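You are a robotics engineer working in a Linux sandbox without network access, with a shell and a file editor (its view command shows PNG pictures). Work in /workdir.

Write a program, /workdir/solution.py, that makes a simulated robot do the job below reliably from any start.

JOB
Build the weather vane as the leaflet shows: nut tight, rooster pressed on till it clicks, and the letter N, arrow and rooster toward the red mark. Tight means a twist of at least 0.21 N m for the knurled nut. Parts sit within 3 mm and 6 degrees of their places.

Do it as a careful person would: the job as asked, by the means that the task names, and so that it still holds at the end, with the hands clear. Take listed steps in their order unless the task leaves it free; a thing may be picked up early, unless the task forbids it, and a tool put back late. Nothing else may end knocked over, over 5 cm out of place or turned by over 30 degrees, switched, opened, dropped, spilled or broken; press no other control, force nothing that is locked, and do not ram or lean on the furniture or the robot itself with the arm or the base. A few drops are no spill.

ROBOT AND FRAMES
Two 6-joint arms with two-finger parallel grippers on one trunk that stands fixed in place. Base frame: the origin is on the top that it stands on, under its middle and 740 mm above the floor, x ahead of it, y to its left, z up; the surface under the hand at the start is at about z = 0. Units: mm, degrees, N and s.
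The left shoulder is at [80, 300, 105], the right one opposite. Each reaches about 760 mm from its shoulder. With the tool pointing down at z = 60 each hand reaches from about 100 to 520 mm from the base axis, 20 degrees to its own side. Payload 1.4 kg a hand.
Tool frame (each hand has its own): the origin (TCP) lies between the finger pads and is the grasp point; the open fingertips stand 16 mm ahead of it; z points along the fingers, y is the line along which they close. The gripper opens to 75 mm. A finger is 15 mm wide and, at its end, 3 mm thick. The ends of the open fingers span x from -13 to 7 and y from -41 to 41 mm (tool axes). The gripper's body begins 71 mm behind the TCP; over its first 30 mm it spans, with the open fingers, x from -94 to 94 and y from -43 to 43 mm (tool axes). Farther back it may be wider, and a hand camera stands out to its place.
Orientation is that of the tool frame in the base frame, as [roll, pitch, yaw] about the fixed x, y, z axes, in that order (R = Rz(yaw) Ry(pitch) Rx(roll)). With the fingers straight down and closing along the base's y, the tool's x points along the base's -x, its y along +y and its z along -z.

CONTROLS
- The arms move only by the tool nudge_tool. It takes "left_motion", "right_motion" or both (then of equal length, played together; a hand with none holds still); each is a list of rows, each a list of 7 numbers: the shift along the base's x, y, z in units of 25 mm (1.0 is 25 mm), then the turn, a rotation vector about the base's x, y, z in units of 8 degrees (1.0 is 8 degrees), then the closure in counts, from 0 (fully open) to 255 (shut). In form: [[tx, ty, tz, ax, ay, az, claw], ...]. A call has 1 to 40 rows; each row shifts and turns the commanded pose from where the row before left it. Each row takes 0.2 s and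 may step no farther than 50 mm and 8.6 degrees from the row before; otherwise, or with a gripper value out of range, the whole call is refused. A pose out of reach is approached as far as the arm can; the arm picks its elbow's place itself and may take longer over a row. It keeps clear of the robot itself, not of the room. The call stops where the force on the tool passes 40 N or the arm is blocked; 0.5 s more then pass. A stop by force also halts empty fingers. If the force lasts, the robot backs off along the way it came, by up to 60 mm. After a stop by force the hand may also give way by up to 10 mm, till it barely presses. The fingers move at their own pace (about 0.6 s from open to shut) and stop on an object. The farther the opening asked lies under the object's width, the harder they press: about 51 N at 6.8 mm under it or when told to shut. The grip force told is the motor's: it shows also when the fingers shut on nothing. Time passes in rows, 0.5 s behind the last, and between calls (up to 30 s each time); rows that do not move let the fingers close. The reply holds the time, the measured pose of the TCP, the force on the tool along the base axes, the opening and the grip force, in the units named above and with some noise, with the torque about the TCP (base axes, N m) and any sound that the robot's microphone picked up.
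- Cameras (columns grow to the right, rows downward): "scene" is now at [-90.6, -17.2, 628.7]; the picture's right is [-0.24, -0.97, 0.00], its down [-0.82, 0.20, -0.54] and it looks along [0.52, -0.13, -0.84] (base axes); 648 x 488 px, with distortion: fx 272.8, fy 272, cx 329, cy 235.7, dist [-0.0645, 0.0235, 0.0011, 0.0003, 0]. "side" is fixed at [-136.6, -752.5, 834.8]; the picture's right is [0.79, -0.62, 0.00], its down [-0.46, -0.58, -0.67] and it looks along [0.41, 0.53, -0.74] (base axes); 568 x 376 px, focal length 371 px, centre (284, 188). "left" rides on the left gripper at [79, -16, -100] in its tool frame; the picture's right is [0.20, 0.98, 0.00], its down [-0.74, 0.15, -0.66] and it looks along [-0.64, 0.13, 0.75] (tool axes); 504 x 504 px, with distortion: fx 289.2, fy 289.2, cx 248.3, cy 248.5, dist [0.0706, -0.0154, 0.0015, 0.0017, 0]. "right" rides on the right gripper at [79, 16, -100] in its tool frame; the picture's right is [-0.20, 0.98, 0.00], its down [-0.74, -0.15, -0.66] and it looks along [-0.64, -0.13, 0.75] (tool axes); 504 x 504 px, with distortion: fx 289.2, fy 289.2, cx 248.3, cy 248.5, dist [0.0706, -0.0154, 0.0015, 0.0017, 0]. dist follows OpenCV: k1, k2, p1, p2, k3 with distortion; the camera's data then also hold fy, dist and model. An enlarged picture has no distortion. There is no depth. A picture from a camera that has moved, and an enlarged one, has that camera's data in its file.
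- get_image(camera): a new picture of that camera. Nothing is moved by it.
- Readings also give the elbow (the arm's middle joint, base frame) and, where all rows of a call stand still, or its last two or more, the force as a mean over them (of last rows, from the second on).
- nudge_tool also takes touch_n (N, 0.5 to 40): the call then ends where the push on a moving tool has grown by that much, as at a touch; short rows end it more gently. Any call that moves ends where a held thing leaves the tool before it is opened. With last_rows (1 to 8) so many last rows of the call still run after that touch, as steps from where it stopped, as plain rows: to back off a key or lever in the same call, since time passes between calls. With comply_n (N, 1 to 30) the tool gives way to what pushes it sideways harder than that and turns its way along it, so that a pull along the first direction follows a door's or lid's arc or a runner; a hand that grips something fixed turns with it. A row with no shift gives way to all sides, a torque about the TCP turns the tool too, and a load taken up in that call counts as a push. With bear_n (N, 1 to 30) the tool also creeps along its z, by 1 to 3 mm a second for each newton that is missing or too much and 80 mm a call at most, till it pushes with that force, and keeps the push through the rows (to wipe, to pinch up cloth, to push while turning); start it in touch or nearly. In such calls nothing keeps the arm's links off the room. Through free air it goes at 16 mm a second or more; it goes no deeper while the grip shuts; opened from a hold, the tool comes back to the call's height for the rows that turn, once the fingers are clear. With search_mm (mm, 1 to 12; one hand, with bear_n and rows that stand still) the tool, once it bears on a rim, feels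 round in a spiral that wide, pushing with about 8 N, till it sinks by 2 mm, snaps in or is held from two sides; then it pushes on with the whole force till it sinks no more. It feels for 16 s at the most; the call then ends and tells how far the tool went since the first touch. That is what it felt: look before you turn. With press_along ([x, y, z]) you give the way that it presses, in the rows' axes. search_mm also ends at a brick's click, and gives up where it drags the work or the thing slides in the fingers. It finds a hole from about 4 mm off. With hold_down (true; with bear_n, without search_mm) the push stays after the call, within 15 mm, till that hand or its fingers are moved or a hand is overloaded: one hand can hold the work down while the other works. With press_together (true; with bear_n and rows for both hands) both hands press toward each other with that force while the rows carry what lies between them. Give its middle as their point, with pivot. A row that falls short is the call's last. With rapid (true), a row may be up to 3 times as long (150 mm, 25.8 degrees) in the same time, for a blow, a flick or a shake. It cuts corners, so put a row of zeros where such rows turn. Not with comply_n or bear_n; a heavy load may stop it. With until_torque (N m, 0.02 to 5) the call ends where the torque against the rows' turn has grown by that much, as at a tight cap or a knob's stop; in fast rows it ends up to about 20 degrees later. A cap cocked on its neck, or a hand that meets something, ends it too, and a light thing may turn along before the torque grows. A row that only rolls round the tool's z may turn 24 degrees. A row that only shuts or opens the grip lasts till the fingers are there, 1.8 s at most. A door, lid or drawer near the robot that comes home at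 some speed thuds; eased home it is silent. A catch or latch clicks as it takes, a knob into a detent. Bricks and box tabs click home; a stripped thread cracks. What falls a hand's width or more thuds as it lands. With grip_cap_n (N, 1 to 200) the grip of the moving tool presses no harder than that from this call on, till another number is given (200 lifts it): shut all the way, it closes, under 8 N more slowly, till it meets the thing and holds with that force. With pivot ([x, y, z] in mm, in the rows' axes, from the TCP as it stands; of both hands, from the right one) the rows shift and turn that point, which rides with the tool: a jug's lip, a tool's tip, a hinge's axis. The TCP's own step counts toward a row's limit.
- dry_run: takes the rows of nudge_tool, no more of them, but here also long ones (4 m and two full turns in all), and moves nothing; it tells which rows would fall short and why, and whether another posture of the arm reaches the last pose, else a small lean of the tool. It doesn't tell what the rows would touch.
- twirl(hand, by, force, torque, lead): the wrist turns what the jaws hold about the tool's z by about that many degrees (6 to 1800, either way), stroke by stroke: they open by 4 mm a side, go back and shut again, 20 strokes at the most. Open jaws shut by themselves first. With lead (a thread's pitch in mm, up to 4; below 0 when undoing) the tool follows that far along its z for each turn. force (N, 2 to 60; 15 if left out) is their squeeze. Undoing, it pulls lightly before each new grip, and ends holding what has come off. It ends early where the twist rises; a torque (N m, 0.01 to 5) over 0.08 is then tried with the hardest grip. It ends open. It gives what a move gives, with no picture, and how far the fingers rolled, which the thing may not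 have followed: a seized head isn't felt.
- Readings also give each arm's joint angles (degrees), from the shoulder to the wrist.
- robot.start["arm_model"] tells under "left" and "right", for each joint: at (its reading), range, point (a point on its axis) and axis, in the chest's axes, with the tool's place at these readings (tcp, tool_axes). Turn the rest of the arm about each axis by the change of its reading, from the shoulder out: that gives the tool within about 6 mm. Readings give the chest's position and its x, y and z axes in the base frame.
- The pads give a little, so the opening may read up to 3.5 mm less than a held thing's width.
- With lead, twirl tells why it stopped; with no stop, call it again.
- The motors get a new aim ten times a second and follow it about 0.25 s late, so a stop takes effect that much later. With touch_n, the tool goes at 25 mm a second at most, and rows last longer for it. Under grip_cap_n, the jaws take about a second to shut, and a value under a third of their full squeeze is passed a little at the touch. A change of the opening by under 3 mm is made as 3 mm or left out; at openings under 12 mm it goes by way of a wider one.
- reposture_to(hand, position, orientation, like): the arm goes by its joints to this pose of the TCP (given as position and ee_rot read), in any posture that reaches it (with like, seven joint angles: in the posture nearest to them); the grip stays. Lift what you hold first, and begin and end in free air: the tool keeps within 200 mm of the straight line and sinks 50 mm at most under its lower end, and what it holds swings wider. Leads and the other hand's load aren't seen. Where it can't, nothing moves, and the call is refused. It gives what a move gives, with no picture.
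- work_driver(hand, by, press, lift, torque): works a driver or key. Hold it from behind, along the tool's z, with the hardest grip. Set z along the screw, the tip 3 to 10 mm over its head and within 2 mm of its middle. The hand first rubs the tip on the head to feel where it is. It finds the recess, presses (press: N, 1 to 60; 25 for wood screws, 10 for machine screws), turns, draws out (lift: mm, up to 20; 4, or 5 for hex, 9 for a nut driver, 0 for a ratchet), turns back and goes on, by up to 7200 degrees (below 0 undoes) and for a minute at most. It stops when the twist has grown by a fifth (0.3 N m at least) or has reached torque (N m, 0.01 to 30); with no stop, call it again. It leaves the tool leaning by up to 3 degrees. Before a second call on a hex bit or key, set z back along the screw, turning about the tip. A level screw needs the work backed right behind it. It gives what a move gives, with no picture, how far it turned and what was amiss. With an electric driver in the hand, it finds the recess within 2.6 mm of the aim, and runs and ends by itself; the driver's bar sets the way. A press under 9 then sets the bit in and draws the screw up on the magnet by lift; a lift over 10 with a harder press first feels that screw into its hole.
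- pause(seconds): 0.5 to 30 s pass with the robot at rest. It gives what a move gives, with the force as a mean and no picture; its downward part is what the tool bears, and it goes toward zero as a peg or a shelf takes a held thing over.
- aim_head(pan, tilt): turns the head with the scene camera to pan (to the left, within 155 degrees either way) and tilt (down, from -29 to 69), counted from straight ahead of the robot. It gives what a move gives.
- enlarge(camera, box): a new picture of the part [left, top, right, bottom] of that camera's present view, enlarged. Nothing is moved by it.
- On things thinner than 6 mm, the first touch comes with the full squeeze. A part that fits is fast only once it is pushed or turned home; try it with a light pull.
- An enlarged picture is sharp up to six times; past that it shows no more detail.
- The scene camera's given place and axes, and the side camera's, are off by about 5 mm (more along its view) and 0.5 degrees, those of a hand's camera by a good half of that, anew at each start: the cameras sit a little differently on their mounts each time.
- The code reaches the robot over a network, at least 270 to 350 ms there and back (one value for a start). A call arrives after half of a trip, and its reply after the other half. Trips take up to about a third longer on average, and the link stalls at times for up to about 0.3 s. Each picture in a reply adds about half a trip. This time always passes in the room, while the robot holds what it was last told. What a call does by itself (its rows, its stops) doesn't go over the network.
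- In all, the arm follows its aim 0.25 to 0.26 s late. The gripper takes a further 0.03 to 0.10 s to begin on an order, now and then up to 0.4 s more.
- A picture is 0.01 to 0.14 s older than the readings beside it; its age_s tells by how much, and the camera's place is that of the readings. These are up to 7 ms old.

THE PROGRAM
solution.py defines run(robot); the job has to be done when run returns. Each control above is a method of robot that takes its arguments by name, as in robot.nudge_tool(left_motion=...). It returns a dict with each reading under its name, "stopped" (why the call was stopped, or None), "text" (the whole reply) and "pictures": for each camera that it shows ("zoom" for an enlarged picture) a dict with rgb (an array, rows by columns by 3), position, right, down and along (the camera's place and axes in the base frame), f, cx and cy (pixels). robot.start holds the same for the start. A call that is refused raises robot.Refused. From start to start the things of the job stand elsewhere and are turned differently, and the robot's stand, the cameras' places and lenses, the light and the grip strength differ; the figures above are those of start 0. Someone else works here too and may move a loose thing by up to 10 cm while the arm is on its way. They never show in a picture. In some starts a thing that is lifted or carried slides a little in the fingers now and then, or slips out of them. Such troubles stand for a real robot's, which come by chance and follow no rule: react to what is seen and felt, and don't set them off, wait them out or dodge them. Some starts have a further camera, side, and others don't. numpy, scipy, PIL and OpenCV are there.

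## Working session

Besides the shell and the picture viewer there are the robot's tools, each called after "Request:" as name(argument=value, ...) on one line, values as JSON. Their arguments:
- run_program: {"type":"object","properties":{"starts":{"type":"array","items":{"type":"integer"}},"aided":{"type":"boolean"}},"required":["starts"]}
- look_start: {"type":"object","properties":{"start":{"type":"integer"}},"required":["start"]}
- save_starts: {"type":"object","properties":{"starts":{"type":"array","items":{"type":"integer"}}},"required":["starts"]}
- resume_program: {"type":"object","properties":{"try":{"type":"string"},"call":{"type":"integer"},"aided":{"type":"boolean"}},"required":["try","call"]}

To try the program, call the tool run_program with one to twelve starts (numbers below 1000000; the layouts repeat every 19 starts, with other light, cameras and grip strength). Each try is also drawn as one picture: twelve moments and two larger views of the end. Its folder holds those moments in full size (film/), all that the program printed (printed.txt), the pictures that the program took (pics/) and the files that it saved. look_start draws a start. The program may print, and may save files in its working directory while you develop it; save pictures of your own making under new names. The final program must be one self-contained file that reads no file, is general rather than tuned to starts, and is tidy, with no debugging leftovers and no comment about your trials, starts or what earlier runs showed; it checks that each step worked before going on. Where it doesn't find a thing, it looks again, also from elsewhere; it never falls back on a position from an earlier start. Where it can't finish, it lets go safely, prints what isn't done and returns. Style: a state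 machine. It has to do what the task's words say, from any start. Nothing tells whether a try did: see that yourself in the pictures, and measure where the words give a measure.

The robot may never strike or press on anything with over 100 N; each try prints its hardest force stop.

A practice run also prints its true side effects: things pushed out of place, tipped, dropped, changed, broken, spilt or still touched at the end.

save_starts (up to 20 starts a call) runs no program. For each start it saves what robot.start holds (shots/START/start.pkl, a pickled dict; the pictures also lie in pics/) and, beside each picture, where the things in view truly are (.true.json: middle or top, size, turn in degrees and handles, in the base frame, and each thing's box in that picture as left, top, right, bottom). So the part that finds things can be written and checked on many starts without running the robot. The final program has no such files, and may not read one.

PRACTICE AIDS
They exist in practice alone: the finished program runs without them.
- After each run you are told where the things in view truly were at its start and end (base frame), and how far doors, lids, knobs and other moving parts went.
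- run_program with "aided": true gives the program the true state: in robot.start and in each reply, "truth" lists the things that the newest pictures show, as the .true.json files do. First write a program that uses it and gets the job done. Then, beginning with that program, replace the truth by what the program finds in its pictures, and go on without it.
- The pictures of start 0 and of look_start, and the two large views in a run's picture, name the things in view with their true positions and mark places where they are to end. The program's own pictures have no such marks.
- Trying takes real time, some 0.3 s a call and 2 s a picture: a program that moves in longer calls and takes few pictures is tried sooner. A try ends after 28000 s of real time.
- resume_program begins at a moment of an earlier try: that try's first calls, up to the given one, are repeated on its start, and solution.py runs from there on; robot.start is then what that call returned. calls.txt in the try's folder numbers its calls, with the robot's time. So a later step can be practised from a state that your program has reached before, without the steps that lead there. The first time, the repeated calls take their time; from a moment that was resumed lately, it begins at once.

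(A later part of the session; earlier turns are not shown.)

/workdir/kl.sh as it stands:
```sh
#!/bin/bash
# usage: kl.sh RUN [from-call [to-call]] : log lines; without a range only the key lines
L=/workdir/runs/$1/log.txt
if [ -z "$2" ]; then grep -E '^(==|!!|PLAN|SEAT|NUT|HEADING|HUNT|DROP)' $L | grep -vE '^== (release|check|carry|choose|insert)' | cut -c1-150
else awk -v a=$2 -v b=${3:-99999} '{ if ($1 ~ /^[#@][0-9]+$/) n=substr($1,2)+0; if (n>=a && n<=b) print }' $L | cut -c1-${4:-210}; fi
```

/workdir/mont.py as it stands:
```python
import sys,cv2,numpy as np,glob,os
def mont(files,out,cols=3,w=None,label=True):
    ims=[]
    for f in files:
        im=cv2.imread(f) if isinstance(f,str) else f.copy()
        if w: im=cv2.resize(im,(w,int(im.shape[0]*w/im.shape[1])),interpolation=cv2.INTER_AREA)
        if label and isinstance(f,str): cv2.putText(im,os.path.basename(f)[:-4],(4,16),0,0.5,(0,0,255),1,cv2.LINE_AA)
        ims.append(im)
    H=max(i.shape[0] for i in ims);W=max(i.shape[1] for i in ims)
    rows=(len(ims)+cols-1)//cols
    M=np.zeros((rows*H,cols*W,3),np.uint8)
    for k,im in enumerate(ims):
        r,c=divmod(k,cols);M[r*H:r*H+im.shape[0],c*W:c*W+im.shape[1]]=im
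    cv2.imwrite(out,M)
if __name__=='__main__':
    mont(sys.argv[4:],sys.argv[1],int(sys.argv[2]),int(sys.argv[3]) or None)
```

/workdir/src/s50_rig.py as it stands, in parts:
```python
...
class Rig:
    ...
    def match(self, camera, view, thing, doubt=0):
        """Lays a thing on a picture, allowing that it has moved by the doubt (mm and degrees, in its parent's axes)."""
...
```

```bash
cd /workdir && ./kl.sh 041_start113 262 330 190 | cut -c1-190
```

```text
 @262 S found 0.86 n232 off[ 0.3 0.4 -1.6 -0.9 0.7 0.4] sd[0.8 0.8 1.3 1.5 0.8 0.7] cpu0.2
LOAD True [ 1.14 -0.81 0.66 -0.44 1.05 0.22]
PLAN S right tilt 35 w 6 cost 1.6 turn 0 skew None -> cross final [ 391. -122. 153.]
#263 t468.6 r n6 d[-15.8 -32.1 52.1 0. -0. 0. ] c255 -> p[252.0, 162.8, 133.2] F[2.3, 4.0, 1.1] M[-0.03, -0.01, 0.01] gap5.3/53 
#264 t473.9 r n22 d[ 138.3 -281.8 68. -0.5 -0.8 24.6] c255 -> p[390.3, -120.0, 201.2] F[1.0, 0.0, 0.8] M[0.0, 0.0, 0.04] gap5.3/53 
#265 t479.7 l n22 d[ 16.2 -559.4 -34.5 -13. 3.6 -58. ] c0 -> p[259.5, -97.6, 257.7] F[-0.6, 2.4, -1.8] M[0.04, 0.07, -0.01] gap75.0/0 
== insert S call 265 t480 real902
 @266 cross found 0.84 n470 off[-0. -0.3 -0.6 0.4 0.1 -0.1] sd[2.4 1.9 2.4 0.5 0.5 0.5] cpu0.2
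 @266 S found 0.72 n311 off[ 1.4 -1.4 -2.9 -0.1 -0.3 0.6] sd[1.9 1.5 2.2 0.5 0.5 0.6] cpu0.1
 @266 S found 0.75 n295 off[ 1.4 -1.5 -1.9 -0.3 -1.5 0.7] sd[3.1 2.9 2.3 1.6 1.6 4. ] cpu0.1
 @267 mast found 0.81 n30 off[-2. 1.5 -2.3 -0.2 0. -0.6] sd[1.5 0.9 1.1 0.6 0.8 0.5] cpu0.1
 @267 cross found 0.36 n186 off[ 2. 1.3 1.4 -0.1 2.1 -0. ] sd[0.6 0.8 0.9 0.6 1.1 0.5] cpu0.2
 @267 S found 0.72 n231 off[ 0. 0.1 -0.8 -0.2 0.2 0.1] sd[0.2 0.2 0.8 0.4 0.3 0.3] cpu0.1
 @267 S found 0.52 n241 off[-0.1 -1.9 0.4 6.2 -0.1 0. ] sd[0.7 2.5 2.6 3.9 1.6 1.6] cpu0.1
OFF S [-2.84 -4.99 23.37 -0.83 0.91 -0.48] grip [ 0.4 0.09 -0.66 0.04 -0.48 0.01]
#268 t483.3 r n2 d[ 4.4 -3. -3.4 -0.9 -0.8 0.5] c255 -> p[393.9, -122.0, 198.9] F[-1.3, -0.1, -1.7] M[0.07, 0.01, -0.01] gap5.3/54 
#269 t484.3 r n1 d[-1.1 -0.4 0. -0. 0.2 0.1] c255 -> p[393.4, -121.7, 199.4] F[-0.4, -0.4, -1.0] M[-0.01, -0.04, 0.03] gap5.3/53 
#270 t485.3 r n1 d[-0.6 -0.7 -0.5 -0.1 0.1 0.1] c255 -> p[393.3, -123.2, 198.4] F[2.4, 0.6, 0.3] M[0.01, 0.03, -0.01] gap5.3/53 
 @271 cross found 0.84 n475 off[ 0.5 0.2 0.4 0.3 0.1 -0.3] sd[0.7 0.6 1.5 0.5 1. 0.5] cpu0.1
 @271 S found 0.75 n256 off[-0.1 0.6 0.2 -0. -0.3 -0.1] sd[0.8 0.9 1.5 0.4 0.5 0.4] cpu0.0
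 @271 S found 0.79 n252 off[-0.1 0.7 -0.2 -0.3 -1. -0.2] sd[2.6 2.6 1.6 1.6 1.6 4. ] cpu0.1
 @272 mast found 0.68 n37 off[-0.9 0.2 0. 0.3 0.1 0.2] sd[0.7 0.8 1. 0.4 0.8 0.4] cpu0.1
 @272 cross found 0.55 n187 off[ 3.3 1.3 0.2 -0.3 0.7 0.4] sd[0.5 0.6 0.6 0.3 0.4 0.3] cpu0.0
 @272 S found 0.73 n231 off[ 0. 0.1 -0.4 -0.1 0. 0.1] sd[0.2 0.2 0.7 0.3 0.3 0.3] cpu0.0
 @272 S found 0.75 n234 off[ 0.1 0.3 -0.9 -0.6 -0. 0.3] sd[0.7 2.5 2.6 3.9 1.6 1.6] cpu0.1
OFF S [ 1.01 -1.98 21.86 0.39 0.39 -0.44] grip [ 0.47 0.07 -0.77 0.03 -0.46 0.09]
#273 t488.4 r n2 d[ 2. 0.7 -4.8 -0.4 0.4 0.5] c255 -> p[394.8, -122.9, 194.9] F[-1.6, -0.1, -1.5] M[0.05, 0.0, -0.04] gap5.3/53 
#274 t489.4 r n1 d[-1.3 0.9 -0.1 0.3 -0. 0.1] c255 -> p[393.8, -122.6, 194.1] F[4.6, 1.3, 1.7] M[-0.01, 0.02, -0.01] gap5.3/53 
 @275 cross found 0.85 n454 off[ 0.1 0.1 -0.1 0. 0. 0. ] sd[0.4 0.6 1.3 0.2 0.2 0.2] cpu0.1
 @275 S found 0.72 n270 off[-0.4 -0.4 -0.2 -0. -0.1 -0.1] sd[0.4 0.5 1.4 0.4 0.4 0.2] cpu0.0
 @275 S found 0.74 n267 off[-0.4 -0.3 -0.4 -0.1 -0.6 -0.2] sd[2.5 2.5 1.5 1.6 1.6 4. ] cpu0.1
 @276 mast found 0.70 n40 off[-1.4 -2.6 1.4 -0.2 -0.1 -0.4] sd[0.7 0.8 0.9 0.4 0.8 0.4] cpu0.1
 @276 cross found 0.55 n181 off[ 4.8 1.9 -0.2 -0.9 0.8 0.4] sd[0.5 0.8 0.9 0.6 1.1 0.5] cpu0.1
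 @276 S found 0.71 n231 off[ 0. 0.1 -0.1 -0.2 0. 0.1] sd[0.1 0.2 0.6 0.3 0.2 0.2] cpu0.0
 @276 S found 0.71 n240 off[ 0.2 0.6 -1.1 -1.7 0.4 0.1] sd[0.7 2.5 2.6 3.9 1.6 1.6] cpu0.2
OFF S [ 0.56 -2.07 18.73 -0.62 -0.09 -0.08] grip [ 0.53 0.08 -0.93 0.03 -0.63 0.11]
#277 t492.3 r n1 d[ 1.7 0. -1.8 0.1 -0.6 0.1] c255 -> p[395.2, -121.6, 192.5] F[2.0, -0.3, -0.1] M[0.0, 0.06, -0.01] gap5.3/53 
#278 t493.3 r n1 d[-1.6 -0.2 0.3 0.2 -0.2 -0.3] c255 -> p[393.3, -122.0, 192.5] F[2.6, -0.1, 0.4] M[0.04, -0.01, 0.01] gap5.3/53 
 @279 cross found 0.86 n450 off[0.1 0.2 0.3 0.3 0.1 0.1] sd[0.7 0.6 1.4 0.4 1. 0.5] cpu0.2
 @279 S found 0.67 n280 off[-0.7 -1.4 -0.2 -0.1 0. -0.1] sd[0.8 0.8 1.4 0.4 0.4 0.3] cpu0.0
 @279 S found 0.73 n274 off[-0.7 -1.4 0.2 -1.3 -0.5 -0. ] sd[2.6 2.6 1.5 1.6 1.6 4. ] cpu0.1
 @280 mast found 0.73 n37 off[-0.6 1.4 -0.8 0.5 -0.1 -0.2] sd[0.7 0.8 1. 0.4 0.9 0.4] cpu0.1
 @280 cross found 0.14 n175 off[-1. 1.2 -0.3 -0.4 -1. 0.2] sd[0.4 0.5 0.5 0.3 0.4 0.3] cpu0.0
 @280 S found 0.74 n234 off[ 0. 0. -0.1 -0.1 -0. 0.1] sd[0.1 0.2 0.6 0.3 0.2 0.2] cpu0.0
 @280 S found 0.74 n233 off[-0.1 -0.5 -0.5 1.7 -0.7 0.4] sd[0.7 2.5 2.6 3.9 1.6 1.6] cpu0.1
OFF S [ 1.23 -2.71 16.15 0.23 0.17 -0.22] grip [ 0.57 0.09 -1. 0.04 -0.7 0.12]
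#281 t496.4 r n1 d[ 2.7 0.7 0.8 -0.2 0.2 0.2] c255 -> p[396.1, -121.4, 193.1] F[-3.2, -0.5, -2.3] M[0.0, -0.02, 0.0] gap5.3/53 
#282 t497.4 r n1 d[-1.6 0.6 1. 0.1 0.2 -0.1] c255 -> p[395.5, -121.7, 193.9] F[-1.4, -0.8, -1.6] M[0.03, 0.01, 0.0] gap5.3/53 
#283 t498.4 r n1 d[-1. 0.9 0.2 0.1 -0.2 -0.1] c255 -> p[394.3, -121.1, 192.3] F[1.7, 0.5, 0.8] M[-0.05, -0.01, 0.02] gap5.3/53 
 @284 cross found 0.85 n441 off[ 0.1 0.1 -0.1 0.1 0. 0.1] sd[0.4 0.5 1.3 0.2 0.2 0.2] cpu0.1
 @284 S found 0.74 n258 off[ 0. -0.2 1.3 -0.1 -0.1 -0. ] sd[0.4 0.5 1.3 0.3 0.4 0.2] cpu0.0
 @284 S found 0.76 n250 off[ 0. -0.2 1.5 -1.3 -0.6 -0.1] sd[2.5 2.5 1.4 1.6 1.6 4. ] cpu0.1
 @285 mast found 0.69 n40 off[-1.4 -2.8 1.5 -0.2 -0.1 -0.4] sd[0.6 0.8 0.9 0.4 0.8 0.3] cpu0.1
 @285 cross found 0.31 n189 off[ 2.8 -1.2 -1.8 1.7 1.8 0.1] sd[0.5 0.7 0.8 0.5 1.1 0.5] cpu0.1
 @285 S found 0.76 n233 off[ 0. 0. -0.1 -0.1 0. 0.1] sd[0.1 0.2 0.6 0.2 0.2 0.2] cpu0.0
 @285 S found 0.73 n236 off[ 0.1 0.3 -0.5 -0.8 0.1 0.3] sd[0.7 2.5 2.6 3.9 1.6 1.6] cpu0.1
OFF S [ 0.47 -2.13 18.53 -0.68 -0.02 -0. ] grip [ 0.6 0.09 -1.05 0.04 -0.76 0.12]
#286 t501.3 r n1 d[ 1.7 -0. -1.6 0. -0.7 -0. ] c255 -> p[395.4, -120.4, 191.5] F[2.4, 1.5, 1.4] M[0.0, 0.0, -0.01] gap5.3/53 
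#287 t502.4 r n1 d[-1.1 -0.4 0.2 -0. -0.1 0.3] c255 -> p[393.8, -120.7, 191.6] F[-3.0, -0.9, -2.8] M[0.0, -0.05, 0.0] gap5.3/53 
 @288 cross found 0.86 n448 off[0. 0.2 0.3 0.4 0.1 0.1] sd[0.7 0.5 1.3 0.4 1. 0.4] cpu0.2
 @288 S found 0.69 n276 off[ 0.3 -1.7 0.7 -0.2 -0.1 -0.1] sd[0.7 0.8 1.4 0.4 0.4 0.3] cpu0.0
 @288 S found 0.71 n265 off[ 0.3 -1.8 1.3 -1.5 -0.9 -0.1] sd[2.6 2.6 1.5 1.6 1.6 4. ] cpu0.1
 @289 mast found 0.80 n40 off[-1.4 -3.5 2.1 0. -0.1 -0.1] sd[0.7 0.8 0.9 0.4 0.9 0.4] cpu0.1
 @289 cross found 0.21 n189 off[ 0.6 -0.1 -1. 0. -2.4 0.8] sd[0.5 0.7 0.8 0.6 1.1 0.5] cpu0.1
 @289 S found 0.74 n233 off[ 0. 0.1 -0.1 -0.1 0. 0.1] sd[0.1 0.2 0.6 0.2 0.2 0.2] cpu0.0
 @289 S found 0.75 n234 off[ 0.1 0.4 -0.7 -0.9 0.2 0.2] sd[0.7 2.5 2.5 3.9 1.6 1.6] cpu0.1
OFF S [ 1.46 -2.97 19.67 0.36 0.17 0.02] grip [ 0.64 0.1 -1.13 0.04 -0.89 0.12]
#290 t505.4 r n1 d[ 3. 1. 0.3 -0.2 0.4 -0. ] c255 -> p[397.7, -119.8, 192.4] F[-3.7, -0.8, -1.6] M[-0.02, 0.01, -0.04] gap5.3/53 
#291 t506.4 r n1 d[-2.5 -0.1 0.6 0. 0.3 0. ] c255 -> p[396.0, -120.6, 192.6] F[1.5, -0.1, 0.6] M[-0.02, 0.01, 0.01] gap5.3/53 
#292 t507.4 r n1 d[-0.8 0.7 0.4 0.1 -0.1 0.1] c255 -> p[395.0, -119.7, 193.3] F[2.6, 0.0, 0.7] M[0.02, 0.0, 0.02] gap5.3/53 
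#293 t509.8 r n7 d[ -0.1 0.7 -21.9 -0. 0. -0. ] c255 {'touch_n': 15} -> p[394.7, -114.2, 185.0] F[-2.1, -0.5, 3.7] M[0.02, -0.01, 0.03] gap5.3/53 stopped in row 7 (right hand): the force on 
 @294 cross found 0.85 n375 off[ 1.5 1. 1.1 0.4 0.9 -3.8] sd[1.1 0.6 1.6 1.1 2.1 1.1] cpu0.2
 @294 S found 0.77 n280 off[ 0.8 -2.7 0.2 -0.2 -0.3 0.2] sd[1.2 1. 1.7 0.4 0.5 0.4] cpu0.1
 @294 S found 0.76 n274 off[ 0.8 -2.7 0.7 -1.1 -1.5 0.4] sd[2.8 2.7 1.8 1.6 1.6 4. ] cpu0.1
 @295 mast found 0.74 n39 off[-0.4 0.4 -2. 1.6 0.3 -0.8] sd[0.8 0.9 1.2 0.7 1.6 0.7] cpu0.1
 @295 cross found 0.41 n184 off[ 2.7 0.2 -0.6 0. 2. -0.7] sd[0.6 0.6 0.5 0.4 0.5 0.4] cpu0.1
 @295 S found 0.72 n233 off[ 0. 0.1 -0.2 -0.1 0. 0. ] sd[0.1 0.2 0.6 0.2 0.2 0.2] cpu0.0
 @295 S found 0.74 n235 off[ 0.1 0.4 -0.9 -0.9 0.1 0.1] sd[0.7 2.5 2.5 3.9 1.6 1.6] cpu0.1
OFF S [-3.5 -1.77 16.33 1.77 5.8 -1.33] grip [ 0.68 0.11 -1.22 0.05 -0.97 0.14]
#296 t513.1 r n1 d[-1.6 0.5 1.3 0.1 -0.1 0. ] c255 -> p[394.4, -114.8, 186.1] F[-1.9, 0.1, 0.4] M[0.09, -0.01, -0.02] gap5.3/53 
#297 t514.3 r n2 d[-0. -0. 4.1 -0. 0. -0. ] c255 -> p[393.2, -116.0, 188.3] F[-1.1, -1.0, -0.8] M[0.06, -0.04, -0.01] gap5.3/54 
 @298 cross found 0.82 n386 off[-1.8 -1.3 3.3 -0.2 0. 1. ] sd[0.4 0.6 1.5 0.3 0.3 0.3] cpu0.1
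 @298 S found 0.74 n260 off[ 1. -0.6 0.3 -0.2 -0.2 0.1] sd[0.8 0.8 1.7 0.4 0.5 0.3] cpu0.0
 @298 S found 0.76 n255 off[ 1. -0.6 0.6 -1. -1.1 0.2] sd[2.6 2.6 1.8 1.6 1.6 4. ] cpu0.1
 @299 mast found 0.92 n31 off[-0.5 -0.7 0.5 -0.2 -0.2 -0.6] sd[0.7 0.9 1.1 0.7 1.7 0.6] cpu0.1
 @299 cross found 0.11 n189 off[ 0.7 -0.5 -0.6 0.1 -1.4 1.2] sd[0.7 0.6 0.5 0.3 0.5 0.4] cpu0.1
 @299 S found 0.73 n233 off[ 0. 0. -0.2 -0. 0. 0. ] sd[0.1 0.2 0.6 0.2 0.2 0.2] cpu0.0
 @299 S found 0.75 n234 off[ 0.1 0.4 -0.8 -0.8 0.2 0. ] sd[0.7 2.5 2.5 3.9 1.6 1.6] cpu0.1
OFF S [-3.51 -2.89 16.62 1.32 3.25 -1.39] grip [ 0.71 0.11 -1.26 0.05 -1. 0.15]
#300 t517.7 r n3 d[ 3.1 -2.5 3.6 -3.2 1.4 1.4] c255 -> p[395.2, -119.4, 191.0] F[-1.2, -0.4, -1.1] M[0.01, -0.03, 0.01] gap5.3/53 
#301 t518.7 r n1 d[-0.7 1.4 1.7 0.5 -0.1 0.1] c255 -> p[394.9, -118.6, 192.3] F[2.3, 0.1, 0.8] M[-0.02, -0.01, -0.02] gap5.3/53 
 @302 cross found 0.82 n441 off[-0.5 -0.3 0.5 0.1 0.1 1.7] sd[0.4 0.6 1.5 0.3 0.3 0.3] cpu0.1
 @302 S found 0.72 n271 off[ 0.1 -0.8 -0.4 0. -0.1 -0. ] sd[0.9 0.9 1.7 0.5 0.5 0.3] cpu0.1
 @302 S found 0.71 n269 off[ 0.1 -0.8 -0.4 0.3 -0.4 -0. ] sd[2.7 2.6 1.8 1.6 1.6 4. ] cpu0.1
 @303 mast found 0.53 n84 off[-0.5 -0.3 -1.1 2.7 0.2 0.1] sd[0.8 0.9 1.1 0.7 1.8 0.8] cpu0.1
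 @303 cross found 0.16 n183 off[ 1.5 -1.6 -0.9 0.4 -2. 1.7] sd[1. 0.6 0.6 0.4 0.5 0.5] cpu0.1
 @303 S found 0.76 n233 off[ 0. 0.1 -0.2 -0.1 -0. 0.1] sd[0.1 0.2 0.6 0.2 0.2 0.2] cpu0.0
 @303 S found 0.75 n235 off[ 0.1 0.4 -0.9 -0.8 -0.1 0.4] sd[0.7 2.5 2.5 3.9 1.6 1.6] cpu0.1
OFF S [-1.21 -1.85 16.85 -0.31 -2.15 -0.25] grip [ 0.74 0.11 -1.32 0.05 -1.06 0.17]
#304 t522.1 r n2 d[ 1.6 -2.5 0. 2.2 -0.3 0.2] c255 -> p[396.9, -121.0, 192.9] F[-3.7, 0.0, -2.8] M[0.0, -0.04, -0.02] gap5.3/53 
#305 t523.2 r n1 d[-2.5 0.3 0.2 0.2 0.1 -0. ] c255 -> p[393.8, -120.6, 192.7] F[4.7, 1.6, 2.3] M[0.0, 0.03, 0.02] gap5.3/53 
 @306 cross found 0.86 n449 off[ 0.1 0.1 -0.6 -0. 0.1 0.3] sd[0.4 0.6 1.5 0.2 0.3 0.2] cpu0.1
 @306 S found 0.70 n259 off[ 0.6 0.1 -0.3 0.1 0.1 0. ] sd[0.4 0.5 1.5 0.4 0.4 0.3] cpu0.0
 @306 S found 0.70 n257 off[ 0.6 0.2 -0.6 0.4 0.5 0.1] sd[2.5 2.5 1.6 1.6 1.6 4. ] cpu0.1
 @307 mast found 0.51 n70 off[-0.9 0.4 -0.2 0.2 -0.1 -0.4] sd[0.9 0.9 1.1 0.7 1.8 0.7] cpu0.1
 @307 cross found 0.18 n188 off[ 1.5 2. -0.3 -0.8 -1.7 0.8] sd[1. 0.6 0.5 0.3 0.4 0.4] cpu0.1
 @307 S found 0.72 n233 off[ 0. 0.1 -0. -0.1 0. 0. ] sd[0.1 0.2 0.6 0.2 0.2 0.2] cpu0.0
 @307 S found 0.75 n236 off[ 0.1 0.5 -0.9 -1.2 0.2 0.1] sd[0.7 2.5 2.5 3.9 1.6 1.6] cpu0.1
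OFF S [-0.16 -1.83 16.81 -0.13 -0.27 0.23] grip [ 0.75 0.11 -1.35 0.04 -1.1 0.17]
#308 t526.1 r n1 d[ 1.7 -0.7 0.1 0.3 -0.1 -0.2] c255 -> p[395.8, -121.1, 192.1] F[2.5, 0.7, 1.0] M[0.0, 0.01, -0.03] gap5.3/53 
#309 t527.2 r n1 d[-1.8 -0.1 1.3 -0.2 0.1 0.2] c255 -> p[394.2, -121.5, 194.2] F[-0.1, -0.1, -1.6] M[-0.03, -0.04, -0.02] gap5.3/53 
 @310 cross found 0.84 n467 off[ 0.2 0.2 -0.7 -0. 0.1 0.2] sd[0.4 0.6 1.4 0.2 0.2 0.2] cpu0.1
 @310 S found 0.75 n255 off[ 0.5 0.1 0.6 -0.1 0. 0. ] sd[0.4 0.5 1.4 0.4 0.4 0.2] cpu0.0
 @310 S found 0.76 n259 off[ 0.5 0.1 0.6 -0.5 0.2 0.1] sd[2.5 2.5 1.5 1.6 1.6 4. ] cpu0.1
 @311 mast found 0.57 n69 off[-1.1 0.8 -0.1 -0.5 -0. -0.4] sd[0.9 0.9 1.1 0.7 1.8 0.7] cpu0.1
 @311 cross found 0.19 n187 off[ 0.4 2.4 -0.4 -0.8 -1.3 -0.1] sd[0.7 0.5 0.5 0.3 0.4 0.4] cpu0.0
 @311 S found 0.72 n233 off[ 0. 0.1 -0. -0.1 0. 0. ] sd[0.1 0.2 0.6 0.2 0.2 0.2] cpu0.0
 @311 S found 0.74 n239 off[ 0.1 0.3 -0.6 -0.9 0.3 -0.1] sd[0.7 2.5 2.5 3.9 1.6 1.6] cpu0.2
OFF S [-0.34 -1.41 18.77 0.01 0.14 -0.16] grip [ 0.77 0.12 -1.4 0.04 -1.15 0.15]
#312 t530.1 r n1 d[ 1.3 -0.7 -1.8 -0.1 0. 0.2] c255 -> p[395.3, -121.8, 192.2] F[-2.5, 0.1, -2.1] M[-0.02, 0.01, 0.0] gap5.3/53 
#313 t531.1 r n1 d[-1.5 0.1 1.2 0.1 -0.1 -0.3] c255 -> p[395.2, -122.8, 192.8] F[0.0, 0.7, -1.4] M[0.02, 0.0, -0.03] gap5.3/53 
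#314 t532.1 r n1 d[-1.4 1.1 0.6 0. -0.1 -0.2] c255 -> p[393.3, -121.7, 193.6] F[0.9, -0.1, 0.8] M[-0.03, -0.02, -0.02] gap5.3/53 
 @315 cross found 0.85 n466 off[ 0.2 0.3 -0.8 0. 0.1 0.1] sd[0.4 0.5 1.3 0.2 0.2 0.2] cpu0.1
 @315 S found 0.68 n261 off[-0.2 0.2 -1. 0.1 0. -0.1] sd[0.4 0.5 1.3 0.4 0.4 0.2] cpu0.1
 @315 S found 0.72 n258 off[-0.2 0.2 -1. 1.1 -0.4 -0.3] sd[2.5 2.5 1.4 1.6 1.6 4. ] cpu0.1
 @316 mast found 0.57 n62 off[-1.2 -0.4 -0.3 0. -0. -0.4] sd[0.6 0.8 1. 0.5 1.8 0.6] cpu0.1
 @316 cross found 0.18 n183 off[ 0.4 -1.2 -0.8 0.1 -1.6 0.8] sd[0.6 0.5 0.5 0.3 0.4 0.4] cpu0.1
 @316 S found 0.70 n233 off[ 0. 0. 0. -0.1 0. 0. ] sd[0.1 0.2 0.6 0.2 0.2 0.2] cpu0.0
 @316 S found 0.72 n235 off[ 0.1 0.5 -0.9 -1.2 0.3 0. ] sd[0.7 2.5 2.5 3.9 1.6 1.6] cpu0.2
OFF S [-0.07 -2.9 18.13 -0.32 0.19 -0.28] grip [ 0.78 0.13 -1.43 0.04 -1.19 0.15]
#317 t535.2 r n1 d[ 2.6 -0.4 -1.2 -0.2 -0.3 0.3] c255 -> p[394.8, -121.7, 193.6] F[-0.5, -0.6, -1.2] M[0.01, 0.01, 0.0] gap5.3/53 
 @318 cross found 0.84 n463 off[ 0.2 0.2 -0.6 0. 0. 0.1] sd[0.4 0.5 1.3 0.2 0.2 0.2] cpu0.1
 @318 S found 0.71 n260 off[-0.3 -0.1 0.7 -0.1 -0. 0. ] sd[0.4 0.5 1.3 0.3 0.3 0.2] cpu0.0
 @318 S found 0.71 n255 off[-0.4 -0. 0.4 -0.8 -0.2 0. ] sd[2.5 2.5 1.4 1.6 1.6 4. ] cpu0.1
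 @319 mast found 0.61 n78 off[0.1 0.1 0.3 2. 0.7 0.2] sd[0.6 0.8 1. 0.5 1.8 0.5] cpu0.1
 @319 cross found 0.15 n187 off[ 1.5 2.3 -0.6 -0.7 -1.5 1. ] sd[0.7 0.5 0.5 0.3 0.4 0.3] cpu0.0
 @319 S found 0.71 n234 off[-0. 0. -0.1 -0.1 0. 0. ] sd[0.1 0.2 0.6 0.2 0.2 0.2] cpu0.0
 @319 S found 0.71 n237 off[-0. 0.2 -0.5 -0.5 -0.1 0.5] sd[0.7 2.5 2.5 3.9 1.6 1.6] cpu0.1
OFF S [ 0.65 -1.04 17.98 0.08 -0.11 0.11] grip [ 0.8 0.13 -1.47 0.04 -1.21 0.15]
#320 t539.6 r n6 d[ -0.6 1.3 -18.9 0. 0.1 -0. ] c255 {'touch_n': 15} -> p[396.3, -115.9, 185.2] F[-1.4, -1.4, 4.5] M[0.03, -0.01, 0.02] gap5.3/54 stopped in row 6 (right hand): the force on 
 @321 cross found 0.84 n367 off[ 2.1 0.9 -0.2 0.4 -0.3 -3.8] sd[1. 0.6 1.5 1. 1.8 1. ] cpu0.2
 @321 S found 0.74 n250 off[-0.2 0.7 -1.3 -0. -0. 0.2] sd[1. 0.9 1.7 0.4 0.4 0.3] cpu0.1
 @321 S found 0.73 n248 off[-0.2 0.5 -0.7 0.1 -0.1 0.2] sd[2.7 2.6 1.8 1.6 1.6 4. ] cpu0.1
 @322 mast found 0.51 n76 off[-0.8 -1.7 2.9 0.1 -3.2 0.6] sd[0.8 0.9 1.1 0.7 2.2 0.7] cpu0.1
 @322 cross found 0.37 n189 off[ 5.5 2. 0.5 -0. 1. 0.2] sd[1.1 0.6 0.5 0.3 0.5 0.4] cpu0.1
 @322 S found 0.52 n237 off[-0. 0.1 0.1 0.1 0. -0.1] sd[0.1 0.2 0.6 0.2 0.2 0.2] cpu0.0
 @322 S found 0.40 n248 off[ 0.6 -2.9 -1. 8.9 -3.1 4.6] sd[0.7 2.5 2.5 3.9 1.6 1.6] cpu0.1
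 @324 mast found 0.73 n105 off[ 2.4 1.5 1.1 0.4 -0.5 1.4] sd[1.1 1. 1.7 0.7 2.2 0.7] cpu0.2
 @324 cross found 0.76 n680 off[ 0.1 -0.9 -2.8 -0.2 -0.1 -0.9] sd[0.8 0.9 1.9 0.6 1. 0.5] cpu0.2
 @324 S found 0.64 n258 off[-0.2 0.1 -1. -0. -0.2 -0.1] sd[1. 0.8 1.8 0.4 0.5 0.4] cpu0.1
 @324 S found 0.67 n256 off[-0.3 0.2 -1.7 1.1 -2. -0.5] sd[ 7.5 7.5 2.7 4.7 4.8 11.8] cpu0.2
 @325 mast found 0.34 n139 off[-4.1 -1.3 0.2 1.5 -0.6 -1.6] sd[0.9 0.8 0.9 0.5 1.2 0.7] cpu0.1
 @325 cross found 0.27 n219 off[ 4.7 -1.8 -1.3 0.9 -0.7 -0.1] sd[1.1 0.6 0.5 0.3 0.5 0.5] cpu0.1
 @325 S found 0.37 n238 off[-0. 0.1 -0.4 0. -0. -0.1] sd[0.1 0.2 0.6 0.2 0.2 0.2] cpu0.0
 @325 S found 0.34 n287 off[-0.7 -1.5 -4.3 6.4 -1.3 -1.8] sd[ 2.1 7.4 7.5 11.8 4.8 4.7] cpu0.1
OFF S [-1.83 -0.49 16.41 3.01 6.18 0.33] grip [ 0.78 0.12 -1.44 0.04 -1.19 0.17]
#327 t547.2 r n1 d[-1.9 0.6 1.1 0.1 -0. -0. ] c255 -> p[395.5, -115.4, 185.6] F[2.8, -0.2, 3.8] M[-0.03, 0.06, -0.01] gap5.3/53 
#328 t548.5 r n2 d[ 0. -0. 4.4 -0. 0. -0. ] c255 -> p[393.8, -116.2, 188.6] F[-2.3, -0.6, -2.0] M[0.05, -0.02, 0.02] gap5.3/53 
 @329 cross found 0.77 n384 off[-1.9 -1.9 4.5 -0.6 -0.6 1.3] sd[0.4 0.6 1.5 0.2 0.2 0.2] cpu0.1
 @329 S found 0.72 n260 off[ 0.3 -0.4 0.1 -0.1 -0.1 -0. ] sd[0.4 0.6 1.6 0.4 0.4 0.3] cpu0.0
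 @329 S found 0.74 n260 off[ 0.3 -0.4 0.2 -0.7 -0.4 -0. ] sd[2.5 2.5 1.7 1.6 1.6 4. ] cpu0.2
 @330 mast found 0.76 n33 off[-1.3 -1.3 0.2 -0.1 -0.2 -0.8] sd[0.9 0.9 0.9 0.5 1.2 0.7] cpu0.1
 @330 cross found 0.15 n188 off[ 1. 0.1 -0.9 -0.2 -1.5 0.1] sd[0.8 0.6 0.5 0.3 0.4 0.4] cpu0.1
 @330 S found 0.72 n234 off[ 0. 0. -0.2 -0. 0. 0. ] sd[0.1 0.2 0.6 0.2 0.2 0.2] cpu0.0
 @330 S found 0.76 n235 off[ 0. 0. -0.4 0.1 -0. 0.2] sd[0.7 2.5 2.5 3.9 1.6 1.6] cpu0.1
```

```bash
cd /workdir && cat > dev/st4.py <<'E'
import sys,glob,re,collections
tot=collections.Counter();bad=[]
for pat in sys.argv[1:]:
  for f in sorted(glob.glob('/workdir/runs/%s*/log.txt'%pat)):
    cur=None;n=0;calls=0
    for l in open(f):
        if l.startswith('== '):
            if cur and n: 
                tot[cur[0],min(n,3)]+=1
                if n>1: bad.append('%s %s@%s x%d'%(f.split('/')[-2],cur[0],cur[1],n))
            m=re.match(r'== insert (.*) call (\d+)',l);cur=m.groups() if m else None;n=0
        elif cur and "'touch_n': 15" in l: n+=1
names=[]
for k,_ in tot:
    if k not in names: names.append(k)
print('; '.join('%s %d/%d/%d'%(k,tot[k,1],tot[k,2],tot[k,3]) for k in names))
print('\n'.join(bad))
E
python3 dev/st4.py 039 040 041; for r in runs/041*; do echo $r $(grep -c '!!' $r/log.txt) $(grep '^== ' $r/log.txt | tail -1); done
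```

```text
mast 14/2/2; sleeve 16/2/0; large ball 17/0/0; cross 16/1/0; S 19/0/1; N 21/1/2; W 17/1/0; E 22/1/0; small ball 17/0/0; nut 16/0/0; arrow 16/0/0; rooster 16/0/0
039_start100 sleeve@139 x2
040_start103 mast@86 x6
040_start103 E@589 x2
040_start106 mast@117 x2
040_start107 N@247 x2
040_start107 W@311 x2
041_start106 sleeve@170 x2
041_start108 mast@63 x2
041_start109 N@233 x3
041_start109 N@346 x3
041_start111 cross@180 x2
041_start113 mast@70 x4
041_start113 S@265 x5
runs/041_start101 0 == finish - call 619 t1292 real2617
runs/041_start106 0 == finish - call 679 t1442 real2798
runs/041_start108 4 == finish - call 812 t1755 real3175
runs/041_start109 1 == finish - call 832 t1607 real3184
runs/041_start110 0 == finish - call 591 t1286 real2637
runs/041_start111 2 == finish - call 689 t1480 real2922
runs/041_start112 0 == finish - call 720 t1426 real2822
runs/041_start113 1 == finish - call 888 t1581 real3118
```

```bash
cd /workdir && ./kl.sh 041_start113 64 104 150 | grep -v '^#.* n[123] ' | cut -c1-150
```

```text
#66 t127.1 r n11 d[ 4.4 5.1 57.7 2.2 -1.8 0.1] c255 -> p[275.2, 6.3, 154.3] F[0.2, 1.1, -3.1] M[0.0, 0.0, -0.04] gap10.5/53 
== carry mast call 66 t127 real210
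 @67 mast found 0.69 n229 off[-0.5 -1.2 -0.2 -0. -1.1 -0.2] sd[1. 0.9 1.3 1.5 0.8 0.7] cpu0.2
 @67 mast found 0.73 n229 off[-0.7 -2.1 1.3 -0.2 -3.3 -0.7] sd[1.2 2.6 2.8 4.2 1.8 1.7] cpu0.1
LOAD True [-0.11 -1.17 -1.23 -0.05 0.16 -1.01]
PLAN mast right tilt 64 w 12 cost 0.1 turn 90 skew None -> base final [ 388. -207. 55.]
#68 t129.8 r n4 d[-11.2 -23.1 12.7 0. 0. 0. ] c255 -> p[263.3, -17.5, 167.0] F[1.5, 1.0, -1.8] M[0.02, 0.01, -0.01] gap10.5/53 
#69 t133.8 r n16 d[ 129.8 -182.1 -6.5 -2. -0.7 -62.7] c255 -> p[390.6, -196.4, 160.5] F[-0.2, -0.1, -0.9] M[0.01, 0.02, -0.02] gap10.5/53 
#70 t138.9 l n20 d[ 132.9 -470.8 -115. -4. 3.7 -130.3] c0 -> p[374.3, -6.9, 176.4] F[-0.3, -0.4, 0.3] M[0.01, 0.0, 0.02] gap75.0/0 
== insert mast call 70 t139 real236
 @71 base found 0.87 n217 off[-1.9 -1.3 1.7 0. -0.7 0.1] sd[2.1 2.1 2.4 0.4 0.3 0.4] cpu0.2
 @71 mast found 0.80 n272 off[ 0.7 0.8 1.5 -0.3 1.6 0.4] sd[2.3 1.7 2.4 0.5 0.7 0.6] cpu0.1
 @71 mast found 0.92 n275 off[ 0.8 0.7 2.2 -0.3 3.1 0.2] sd[3.4 3. 2.5 1.7 1.7 4. ] cpu0.1
 @72 mast found 0.87 n232 off[-0.4 -1.8 1.9 -0.2 -1. -0.7] sd[0.6 1.4 1.8 0.4 0.6 0.6] cpu0.2
OFF mast [-0.75 0.62 46.18 -1.33 -0.64 2.45] grip [-0.24 -0.18 2.1 -1.49 -0.46 -0.9 ]
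 @75 base found 0.81 n286 off[ 0. -0.1 0.5 -0. -0.2 -0. ] sd[0.2 0.8 1.8 0.2 0.2 0.2] cpu0.1
 @75 mast found 0.85 n274 off[ 0.2 -0.3 3.1 0.1 -0.6 0.2] sd[0.4 0.6 1.9 0.3 0.5 0.2] cpu0.0
 @76 mast found 0.87 n232 off[-0.1 -0.3 0.6 -0.1 -0.4 -0.1] sd[0.2 0.5 0.9 0.3 0.4 0.2] cpu0.1
OFF mast [ 0.45 -0.95 37.43 -0.05 -0.23 -0.86] grip [-0.36 -0.29 2.8 -0.91 -0.46 -0.6 ]
 @79 base found 0.80 n287 off[ 0. -0.3 0.7 -0. -0. 0. ] sd[0.2 0.8 1.6 0.2 0.2 0.2] cpu0.1
 @79 mast found 0.84 n274 off[-0.2 -0.3 0.9 0.1 -0.1 0.1] sd[0.4 0.5 1.8 0.3 0.4 0.2] cpu0.0
 @80 mast found 0.85 n232 off[-0. -0.2 0.3 -0.1 -0.2 -0.1] sd[0.2 0.4 0.7 0.3 0.4 0.2] cpu0.1
OFF mast [-0.43 -0.32 37.13 0.13 -0.09 -0.25] grip [-0.4 -0.33 3.06 -0.7 -0.47 -0.5 ]
#81 t150.8 r n10 d[ 1.6 0.6 -38.1 -0.1 0. 0.2] c255 {'touch_n': 15} -> p[405.2, -198.7, 134.7] F[-1.1, -1.9, 8.2] M[-0.19, 0.27, 0.15] gap10.5/53 
 @82 base found 0.79 n364 off[ 0.1 0.2 -0.4 -0. -0.2 -0.1] sd[0.1 0.7 1.6 0.2 0.2 0.2] cpu0.1
 @82 mast found 0.14 n257 off[-0.5 -2.4 0. 0.1 -0. 1.2] sd[0.8 0.8 1.8 0.3 0.4 0.2] cpu0.0
 @82 mast found 0.14 n255 off[-1.4 -2.3 -0.6 -0.1 2.6 2. ] sd[2.6 2.6 1.9 1.7 1.6 3.9] cpu0.2
 @83 mast found 0.37 n235 off[-0.7 0.3 0.2 0. -0.1 0.3] sd[0.2 0.4 0.7 0.2 0.3 0.2] cpu0.1
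 @83 mast found 0.88 n228 off[ -1.4 4.2 -10.7 15.1 -2.1 -1.4] sd[0.7 2.5 2.6 3.9 1.6 1.6] cpu0.2
 @85 base found 0.73 n659 off[-0. 0.6 -1.5 -0.1 -0.2 -0.1] sd[0.1 0.7 1.5 0.2 0.2 0.2] cpu0.1
 @85 mast found 0.81 n263 off[-2.9 2.5 0.1 -0.4 0.9 2.1] sd[1.3 0.9 1.8 0.4 0.7 0.4] cpu0.1
 @85 mast found 0.81 n261 off[-2.9 2.6 -0.3 -0.4 0.5 2.3] sd[ 7.5 7.5 2.8 4.9 4.6 11.8] cpu0.2
 @86 mast found 0.74 n227 off[ 0.2 -1.9 -1. 0. 0.2 -0.3] sd[1.5 1. 1.1 0.4 0.8 0.8] cpu0.2
 @86 mast found 0.81 n235 off[-1. -3.6 1.3 1.3 -6.7 -3.8] sd[ 2.6 7.5 7.5 11.8 4.9 4.8] cpu0.2
 @87 mast found 0.76 n32 off[ 1.7 3.7 1.3 0.2 0.1 -0.1] sd[2.4 1.6 3.6 0.3 0.5 0.5] cpu0.1
 @87 mast found 0.36 n158 off[ -5.1 -7.3 -0.6 -13.8 15.2 -1.9] sd[ 3.7 7.5 8.2 11.4 5.3 5.2] cpu0.1
OFF mast [ 5.06 -2.97 23.48 0.21 7.72 -0.28] grip [-1.08 -0.68 2.53 -1.56 12.44 -0.67]
#88 t158.9 r n6 d[13.5 -1.5 22.5 0.1 -5.1 -1.1] c255 -> p[406.0, -198.5, 136.9] F[2.7, -0.8, -2.4] M[-0.05, -0.03, 0.05] gap10.5/53 
#89 t160.5 r n4 d[-0.1 -0.2 15. 0. 0. 0. ] c255 -> p[406.4, -199.3, 150.3] F[0.1, -0.2, -2.7] M[0.0, -0.05, -0.02] gap10.5/52 
 @90 base found 0.81 n271 off[ 0.1 -0. -0.1 0. -0.1 0. ] sd[0.1 0.7 1.5 0.2 0.2 0.2] cpu0.1
 @90 mast found 0.89 n276 off[-0.8 -1.9 -0.4 0.2 0.2 -0.3] sd[0.4 0.6 1.7 0.3 0.6 0.2] cpu0.0
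 @90 mast found 0.90 n276 off[-0.8 -2.1 0.2 0.4 0.5 -0.4] sd[2.5 2.6 1.9 1.7 1.6 3.9] cpu0.2
 @91 mast found 0.77 n226 off[ 0.5 1.2 1.4 0.1 -0.1 -0.3] sd[0.5 0.6 0.9 0.3 0.6 0.6] cpu0.1
 @91 mast found 0.82 n226 off[ 0.4 0.6 1.8 2. -0.8 -0.5] sd[0.9 2.6 2.6 3.9 1.7 1.7] cpu0.2
OFF mast [ 5.91 -3.23 37.45 0.02 8.33 -0.22] grip [-0.9 -0.67 3.22 -1.73 13.2 -0.59]
#92 t163.9 r n4 d[-15.7 3.3 2.4 -0. -8.4 0.3] c255 -> p[391.9, -196.2, 152.3] F[1.4, 0.5, -1.2] M[0.03, 0.02, 0.04] gap10.5/53 
 @94 base found 0.81 n270 off[ 0. 0.2 -0.4 -0. -0.1 -0. ] sd[0.1 0.7 1.5 0.2 0.2 0.2] cpu0.1
 @94 mast found 0.89 n274 off[-0.1 0.4 0.3 -0. 0.5 0.4] sd[1.3 1.3 2. 0.4 0.6 0.5] cpu0.1
 @95 mast found 0.77 n226 off[-0. -0.3 0.6 0.3 -0.2 0. ] sd[0.2 0.4 0.7 0.3 0.4 0.3] cpu0.1
 @95 mast found 0.83 n224 off[-0.1 -0.7 0.7 1.8 -0.5 -0. ] sd[0.7 2.5 2.6 3.9 1.7 1.6] cpu0.2
OFF mast [-0.99 -0.88 40.93 0.07 -0.57 0.21] grip [-1. -0.76 3.59 -1.95 13.22 -0.6 ]
 @99 base found 0.81 n286 off[ 0.1 0.2 -0.2 -0. -0. -0. ] sd[0.1 0.7 1.5 0.2 0.2 0.2] cpu0.1
 @99 mast found 0.85 n273 off[ 0. -0.1 0.5 0. 0.1 0.1] sd[0.4 0.5 1.8 0.3 0.4 0.2] cpu0.0
 @100 mast found 0.82 n225 off[ 0. -0.1 0.4 -0.1 -0.2 -0.1] sd[0.2 0.4 0.6 0.3 0.3 0.2] cpu0.1
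OFF mast [ 0.14 0.35 37.94 0.07 -0.28 -0.21] grip [-1.07 -0.78 3.77 -1.83 13.16 -0.55]
 @102 base found 0.80 n290 off[ 0.1 0.2 -0.1 -0. 0. -0. ] sd[0.1 0.7 1.5 0.2 0.2 0.2] cpu0.1
 @102 mast found 0.80 n274 off[-0.6 -0.4 -0.5 0. 0.1 0. ] sd[0.4 0.5 1.7 0.3 0.4 0.2] cpu0.0
 @102 mast found 0.82 n274 off[-0.6 -0.5 -0.3 0.1 1.1 -0.2] sd[2.5 2.5 1.8 1.7 1.6 3.9] cpu0.2
 @103 mast found 0.81 n225 off[ 0. -0.1 0.3 -0.1 -0.1 -0. ] sd[0.2 0.4 0.6 0.2 0.3 0.2] cpu0.1
OFF mast [-1.65 -0.01 36.43 0.25 0.27 0.05] grip [-1.11 -0.79 3.81 -1.81 13.1 -0.54]
#104 t176.7 r n10 d[ 2.4 0.6 -38.6 -0. -0. -0. ] c255 {'touch_n': 15} -> p[401.1, -192.3, 128.3] F[3.9, -0.3, 0.5] M[-0.06, -0.3, 0.06] gap10.5/53 
```

```bash
cd /workdir && ./kl.sh 041_start108 58 90 150 | grep -v '^#.* n[123] ' | cut -c1-150
```

```text
#58 t116.1 l n17 d[ 47.7 -186.3 -120.5 -18. -18.9 -97.7] c0 -> p[305.0, 268.3, 178.4] F[-0.3, -0.1, 0.2] M[0.02, 0.01, 0.0] gap75.0/0 
 @59 mast found 0.72 n360 off[-1.3 -6. 0.9 0.2 0. 0. ] sd[3.4 4.3 4.1 1.2 1. 1.5] cpu0.2
 @59 mast found 0.72 n358 off[-1.3 -6. 0.9 0.1 0.3 0.1] sd[ 7.5 8.3 6. 6.9 5.8 10.4] cpu0.2
LOAD True [-0.04 -0.65 -0.17 -0.18 -0.21 -0.1 ]
PLAN mast right tilt 64 w 12 cost 0.1 turn 90 skew None -> base final [388. -93. 55.]
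#60 t121.7 l n17 d[-48.6 186.7 118.8 17.9 19.4 97.8] c0 -> p[257.7, 454.2, 298.5] F[0.0, -0.7, 0.2] M[0.0, -0.03, 0.02] gap75.0/0 
#61 t123.5 r n4 d[-24.7 -3.2 12.7 -0. -0.1 0. ] c255 -> p[373.0, 119.4, 163.2] F[1.3, 2.0, -1.1] M[0.01, -0.02, 0.02] gap10.6/60 
#62 t127.4 r n15 d[ 23.6 -223.9 -7.1 -0.4 0.4 -6.8] c255 -> p[394.3, -107.3, 156.1] F[-1.5, -0.7, -2.0] M[-0.03, 0.04, -0.02] gap10.6/60 
#63 t133.0 l n22 d[ 163.4 -427.3 -143.3 -8.9 7.7 -143.7] c0 -> p[420.3, 28.6, 156.4] F[-1.6, 0.4, -0.5] M[0.01, 0.0, 0.05] gap75.0/0 
== insert mast call 63 t133 real230
 @64 base found 0.86 n221 off[-2.2 0.7 1.5 -0.3 0.1 -0. ] sd[2.3 2.1 2.5 0.5 0.4 0.5] cpu0.2
 @64 mast found 0.91 n265 off[-0.9 0.3 3.1 0.5 0.5 0. ] sd[2. 1.7 2.3 0.6 0.7 0.6] cpu0.1
 @65 mast found 0.75 n244 off[-0.3 -2.1 0.2 0.1 0. 0.1] sd[0.8 0.7 1.2 0.4 0.5 0.4] cpu0.1
 @65 mast found 0.83 n243 off[-0.4 -2.9 1.8 0.2 -0.5 0.1] sd[1.1 2.6 2.7 3.9 1.7 1.6] cpu0.2
OFF mast [-2.75 -4.16 45.84 0.51 0.04 -0.34] grip [ 1.49 -0.27 1.09 -0.54 0.06 0.29]
 @68 base found 0.81 n273 off[ 0.1 -0.2 0.4 -0.1 0. -0. ] sd[0.2 0.7 1.5 0.2 0.2 0.2] cpu0.1
 @68 mast found 0.94 n268 off[ 1.2 0.1 2.2 0. -0. 0.1] sd[0.4 0.5 1.6 0.3 0.4 0.2] cpu0.0
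 @69 mast found 0.77 n244 off[-0.1 -0.4 0.6 0.2 0. -0.1] sd[0.3 0.5 0.9 0.4 0.6 0.4] cpu0.1
 @69 mast found 0.79 n244 off[-0.2 -1.1 1.8 0.2 -0.3 -0.1] sd[0.8 2.5 2.6 4. 1.7 1.6] cpu0.2
OFF mast [-1.37 -0.88 40.02 -0.01 0.05 0.17] grip [ 1.4 -0.43 1.71 -0.48 0.15 0.38]
 @73 base found 0.79 n297 off[-1.3 -0.4 -0.7 0. -0.1 -0.1] sd[0.6 0.8 1.7 0.3 0.3 0.3] cpu0.1
 @73 mast found 0.88 n268 off[ 0.1 -0.2 1.7 0. 0. -0. ] sd[0.4 0.5 1.5 0.3 0.5 0.2] cpu0.0
 @74 mast found 0.76 n245 off[-0. -0.3 0.5 0.1 -0.1 -0. ] sd[0.2 0.4 0.8 0.3 0.4 0.2] cpu0.1
 @74 mast found 0.78 n244 off[-0.1 -0.8 1.2 0.2 -0.8 -0.2] sd[0.7 2.5 2.6 3.9 1.7 1.6] cpu0.2
OFF mast [ 0.99 0.88 38.4 0.05 -0.18 0.16] grip [ 1.3 -0.47 2.22 -0.48 0.15 0.38]
 @78 base found 0.78 n285 off[ 0. -0.1 0. -0.1 -0. 0. ] sd[0.2 0.7 1.4 0.2 0.2 0.2] cpu0.1
 @78 mast found 0.90 n268 off[-0.2 -0.2 0.9 0.1 0. -0. ] sd[0.4 0.5 1.4 0.3 0.4 0.2] cpu0.0
 @79 mast found 0.76 n244 off[-0. -0.3 0.4 0. -0.1 -0. ] sd[0.2 0.4 0.7 0.3 0.3 0.2] cpu0.1
 @79 mast found 0.78 n244 off[-0. -0.6 0.9 0.1 -1.3 -0.2] sd[0.7 2.5 2.6 3.9 1.6 1.6] cpu0.2
OFF mast [-1.1 0.3 38.61 0.22 -0.19 0.13] grip [ 1.24 -0.51 2.51 -0.45 0.19 0.41]
 @82 base found 0.78 n296 off[ 0. 0.2 -0.4 -0. -0. 0. ] sd[0.2 0.7 1.3 0.2 0.2 0.2] cpu0.1
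 @82 mast found 0.90 n268 off[-0.7 -0.2 0.3 0. 0.1 0. ] sd[0.4 0.5 1.4 0.3 0.3 0.2] cpu0.0
 @83 mast found 0.74 n244 off[ 0. -0.2 0.2 0. -0.1 -0. ] sd[0.2 0.4 0.7 0.2 0.3 0.2] cpu0.1
 @83 mast found 0.76 n243 off[ 0.1 -0.1 0. 0. -1.5 -0.3] sd[0.7 2.5 2.6 3.9 1.6 1.6] cpu0.2
OFF mast [-1.44 -0.26 37.17 0.16 0.1 -0.05] grip [ 1.22 -0.52 2.63 -0.43 0.21 0.42]
#84 t156.4 r n10 d[ 1.9 1.1 -38.1 -0. -0. -0. ] c255 {'touch_n': 15} -> p[404.4, -96.5, 119.6] F[3.1, 0.1, 0.0] M[-0.08, -0.16, 0.06] gap10.6/60 
 @85 base found 0.69 n482 off[-0.1 0.2 -0.6 -0.1 -0. 0.1] sd[0.1 0.6 1.3 0.2 0.2 0.2] cpu0.1
 @85 mast found 0.08 n235 off[-0.9 -2. 2.7 0.1 -0.3 -0.9] sd[0.7 0.7 1.5 0.3 0.3 0.2] cpu0.0
 @85 mast found 0.87 n262 off[ 7.3 1.7 -0. 1.1 -0.1 5.1] sd[2.6 2.6 1.6 1.6 1.6 4. ] cpu0.2
 @86 base found 0.87 n128 off[-2.7 -0.1 -0.9 -0.1 0.3 0.2] sd[1. 0.9 1. 0.3 0.3 0.3] cpu0.2
 @86 mast found 0.81 n236 off[-0. -1.1 0.1 0.1 0.3 -0.3] sd[0.5 0.6 0.7 0.3 0.6 0.4] cpu0.0
OFF mast [17.34 6.54 10.58 1.74 -7.37 -1.47] grip [ 0.9 -0.64 4.07 -0.25 -4.81 0.47]
#87 t160.2 r n4 d[ 7.4 3. 11. 1.7 -2.4 -1. ] c255 -> p[405.3, -95.9, 120.1] F[2.3, 2.1, -1.8] M[-0.06, 0.02, 0.08] gap10.6/60 
#88 t162.3 r n6 d[-0. -0.7 29.5 0. -0. -0. ] c255 -> p[405.0, -97.5, 148.2] F[-1.0, -0.1, -2.8] M[0.04, -0.04, 0.03] gap10.6/60 
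 @89 base found 0.82 n353 off[ 0. 0.1 -0.3 -0.1 -0.1 0. ] sd[0.1 0.6 1.2 0.2 0.2 0.2] cpu0.1
 @89 mast found 0.89 n269 off[-1.3 -0.5 0.7 -0. 0.2 0.1] sd[0.5 0.5 1.2 0.3 0.4 0.2] cpu0.1
 @90 mast found 0.81 n256 off[ 0.1 -0.4 0.6 -0. -0.1 0.1] sd[0.2 0.4 0.7 0.2 0.4 0.2] cpu0.1
OFF mast [16.77 6.52 39.19 2.07 -7.46 -1.35] grip [ 0.95 -0.61 4.01 -0.35 -4.82 0.48]
```

```bash
cd /workdir && python3 mont.py v/a.png 3 420 runs/041_start108/ov/0064.jpg runs/041_start108/ov/0065.jpg runs/041_start108/ov/0086.jpg runs/041_start113/ov/0266.jpg runs/041_start113/ov/0267.jpg runs/041_start113/ov/0276.jpg
```

```text
(no output)
```

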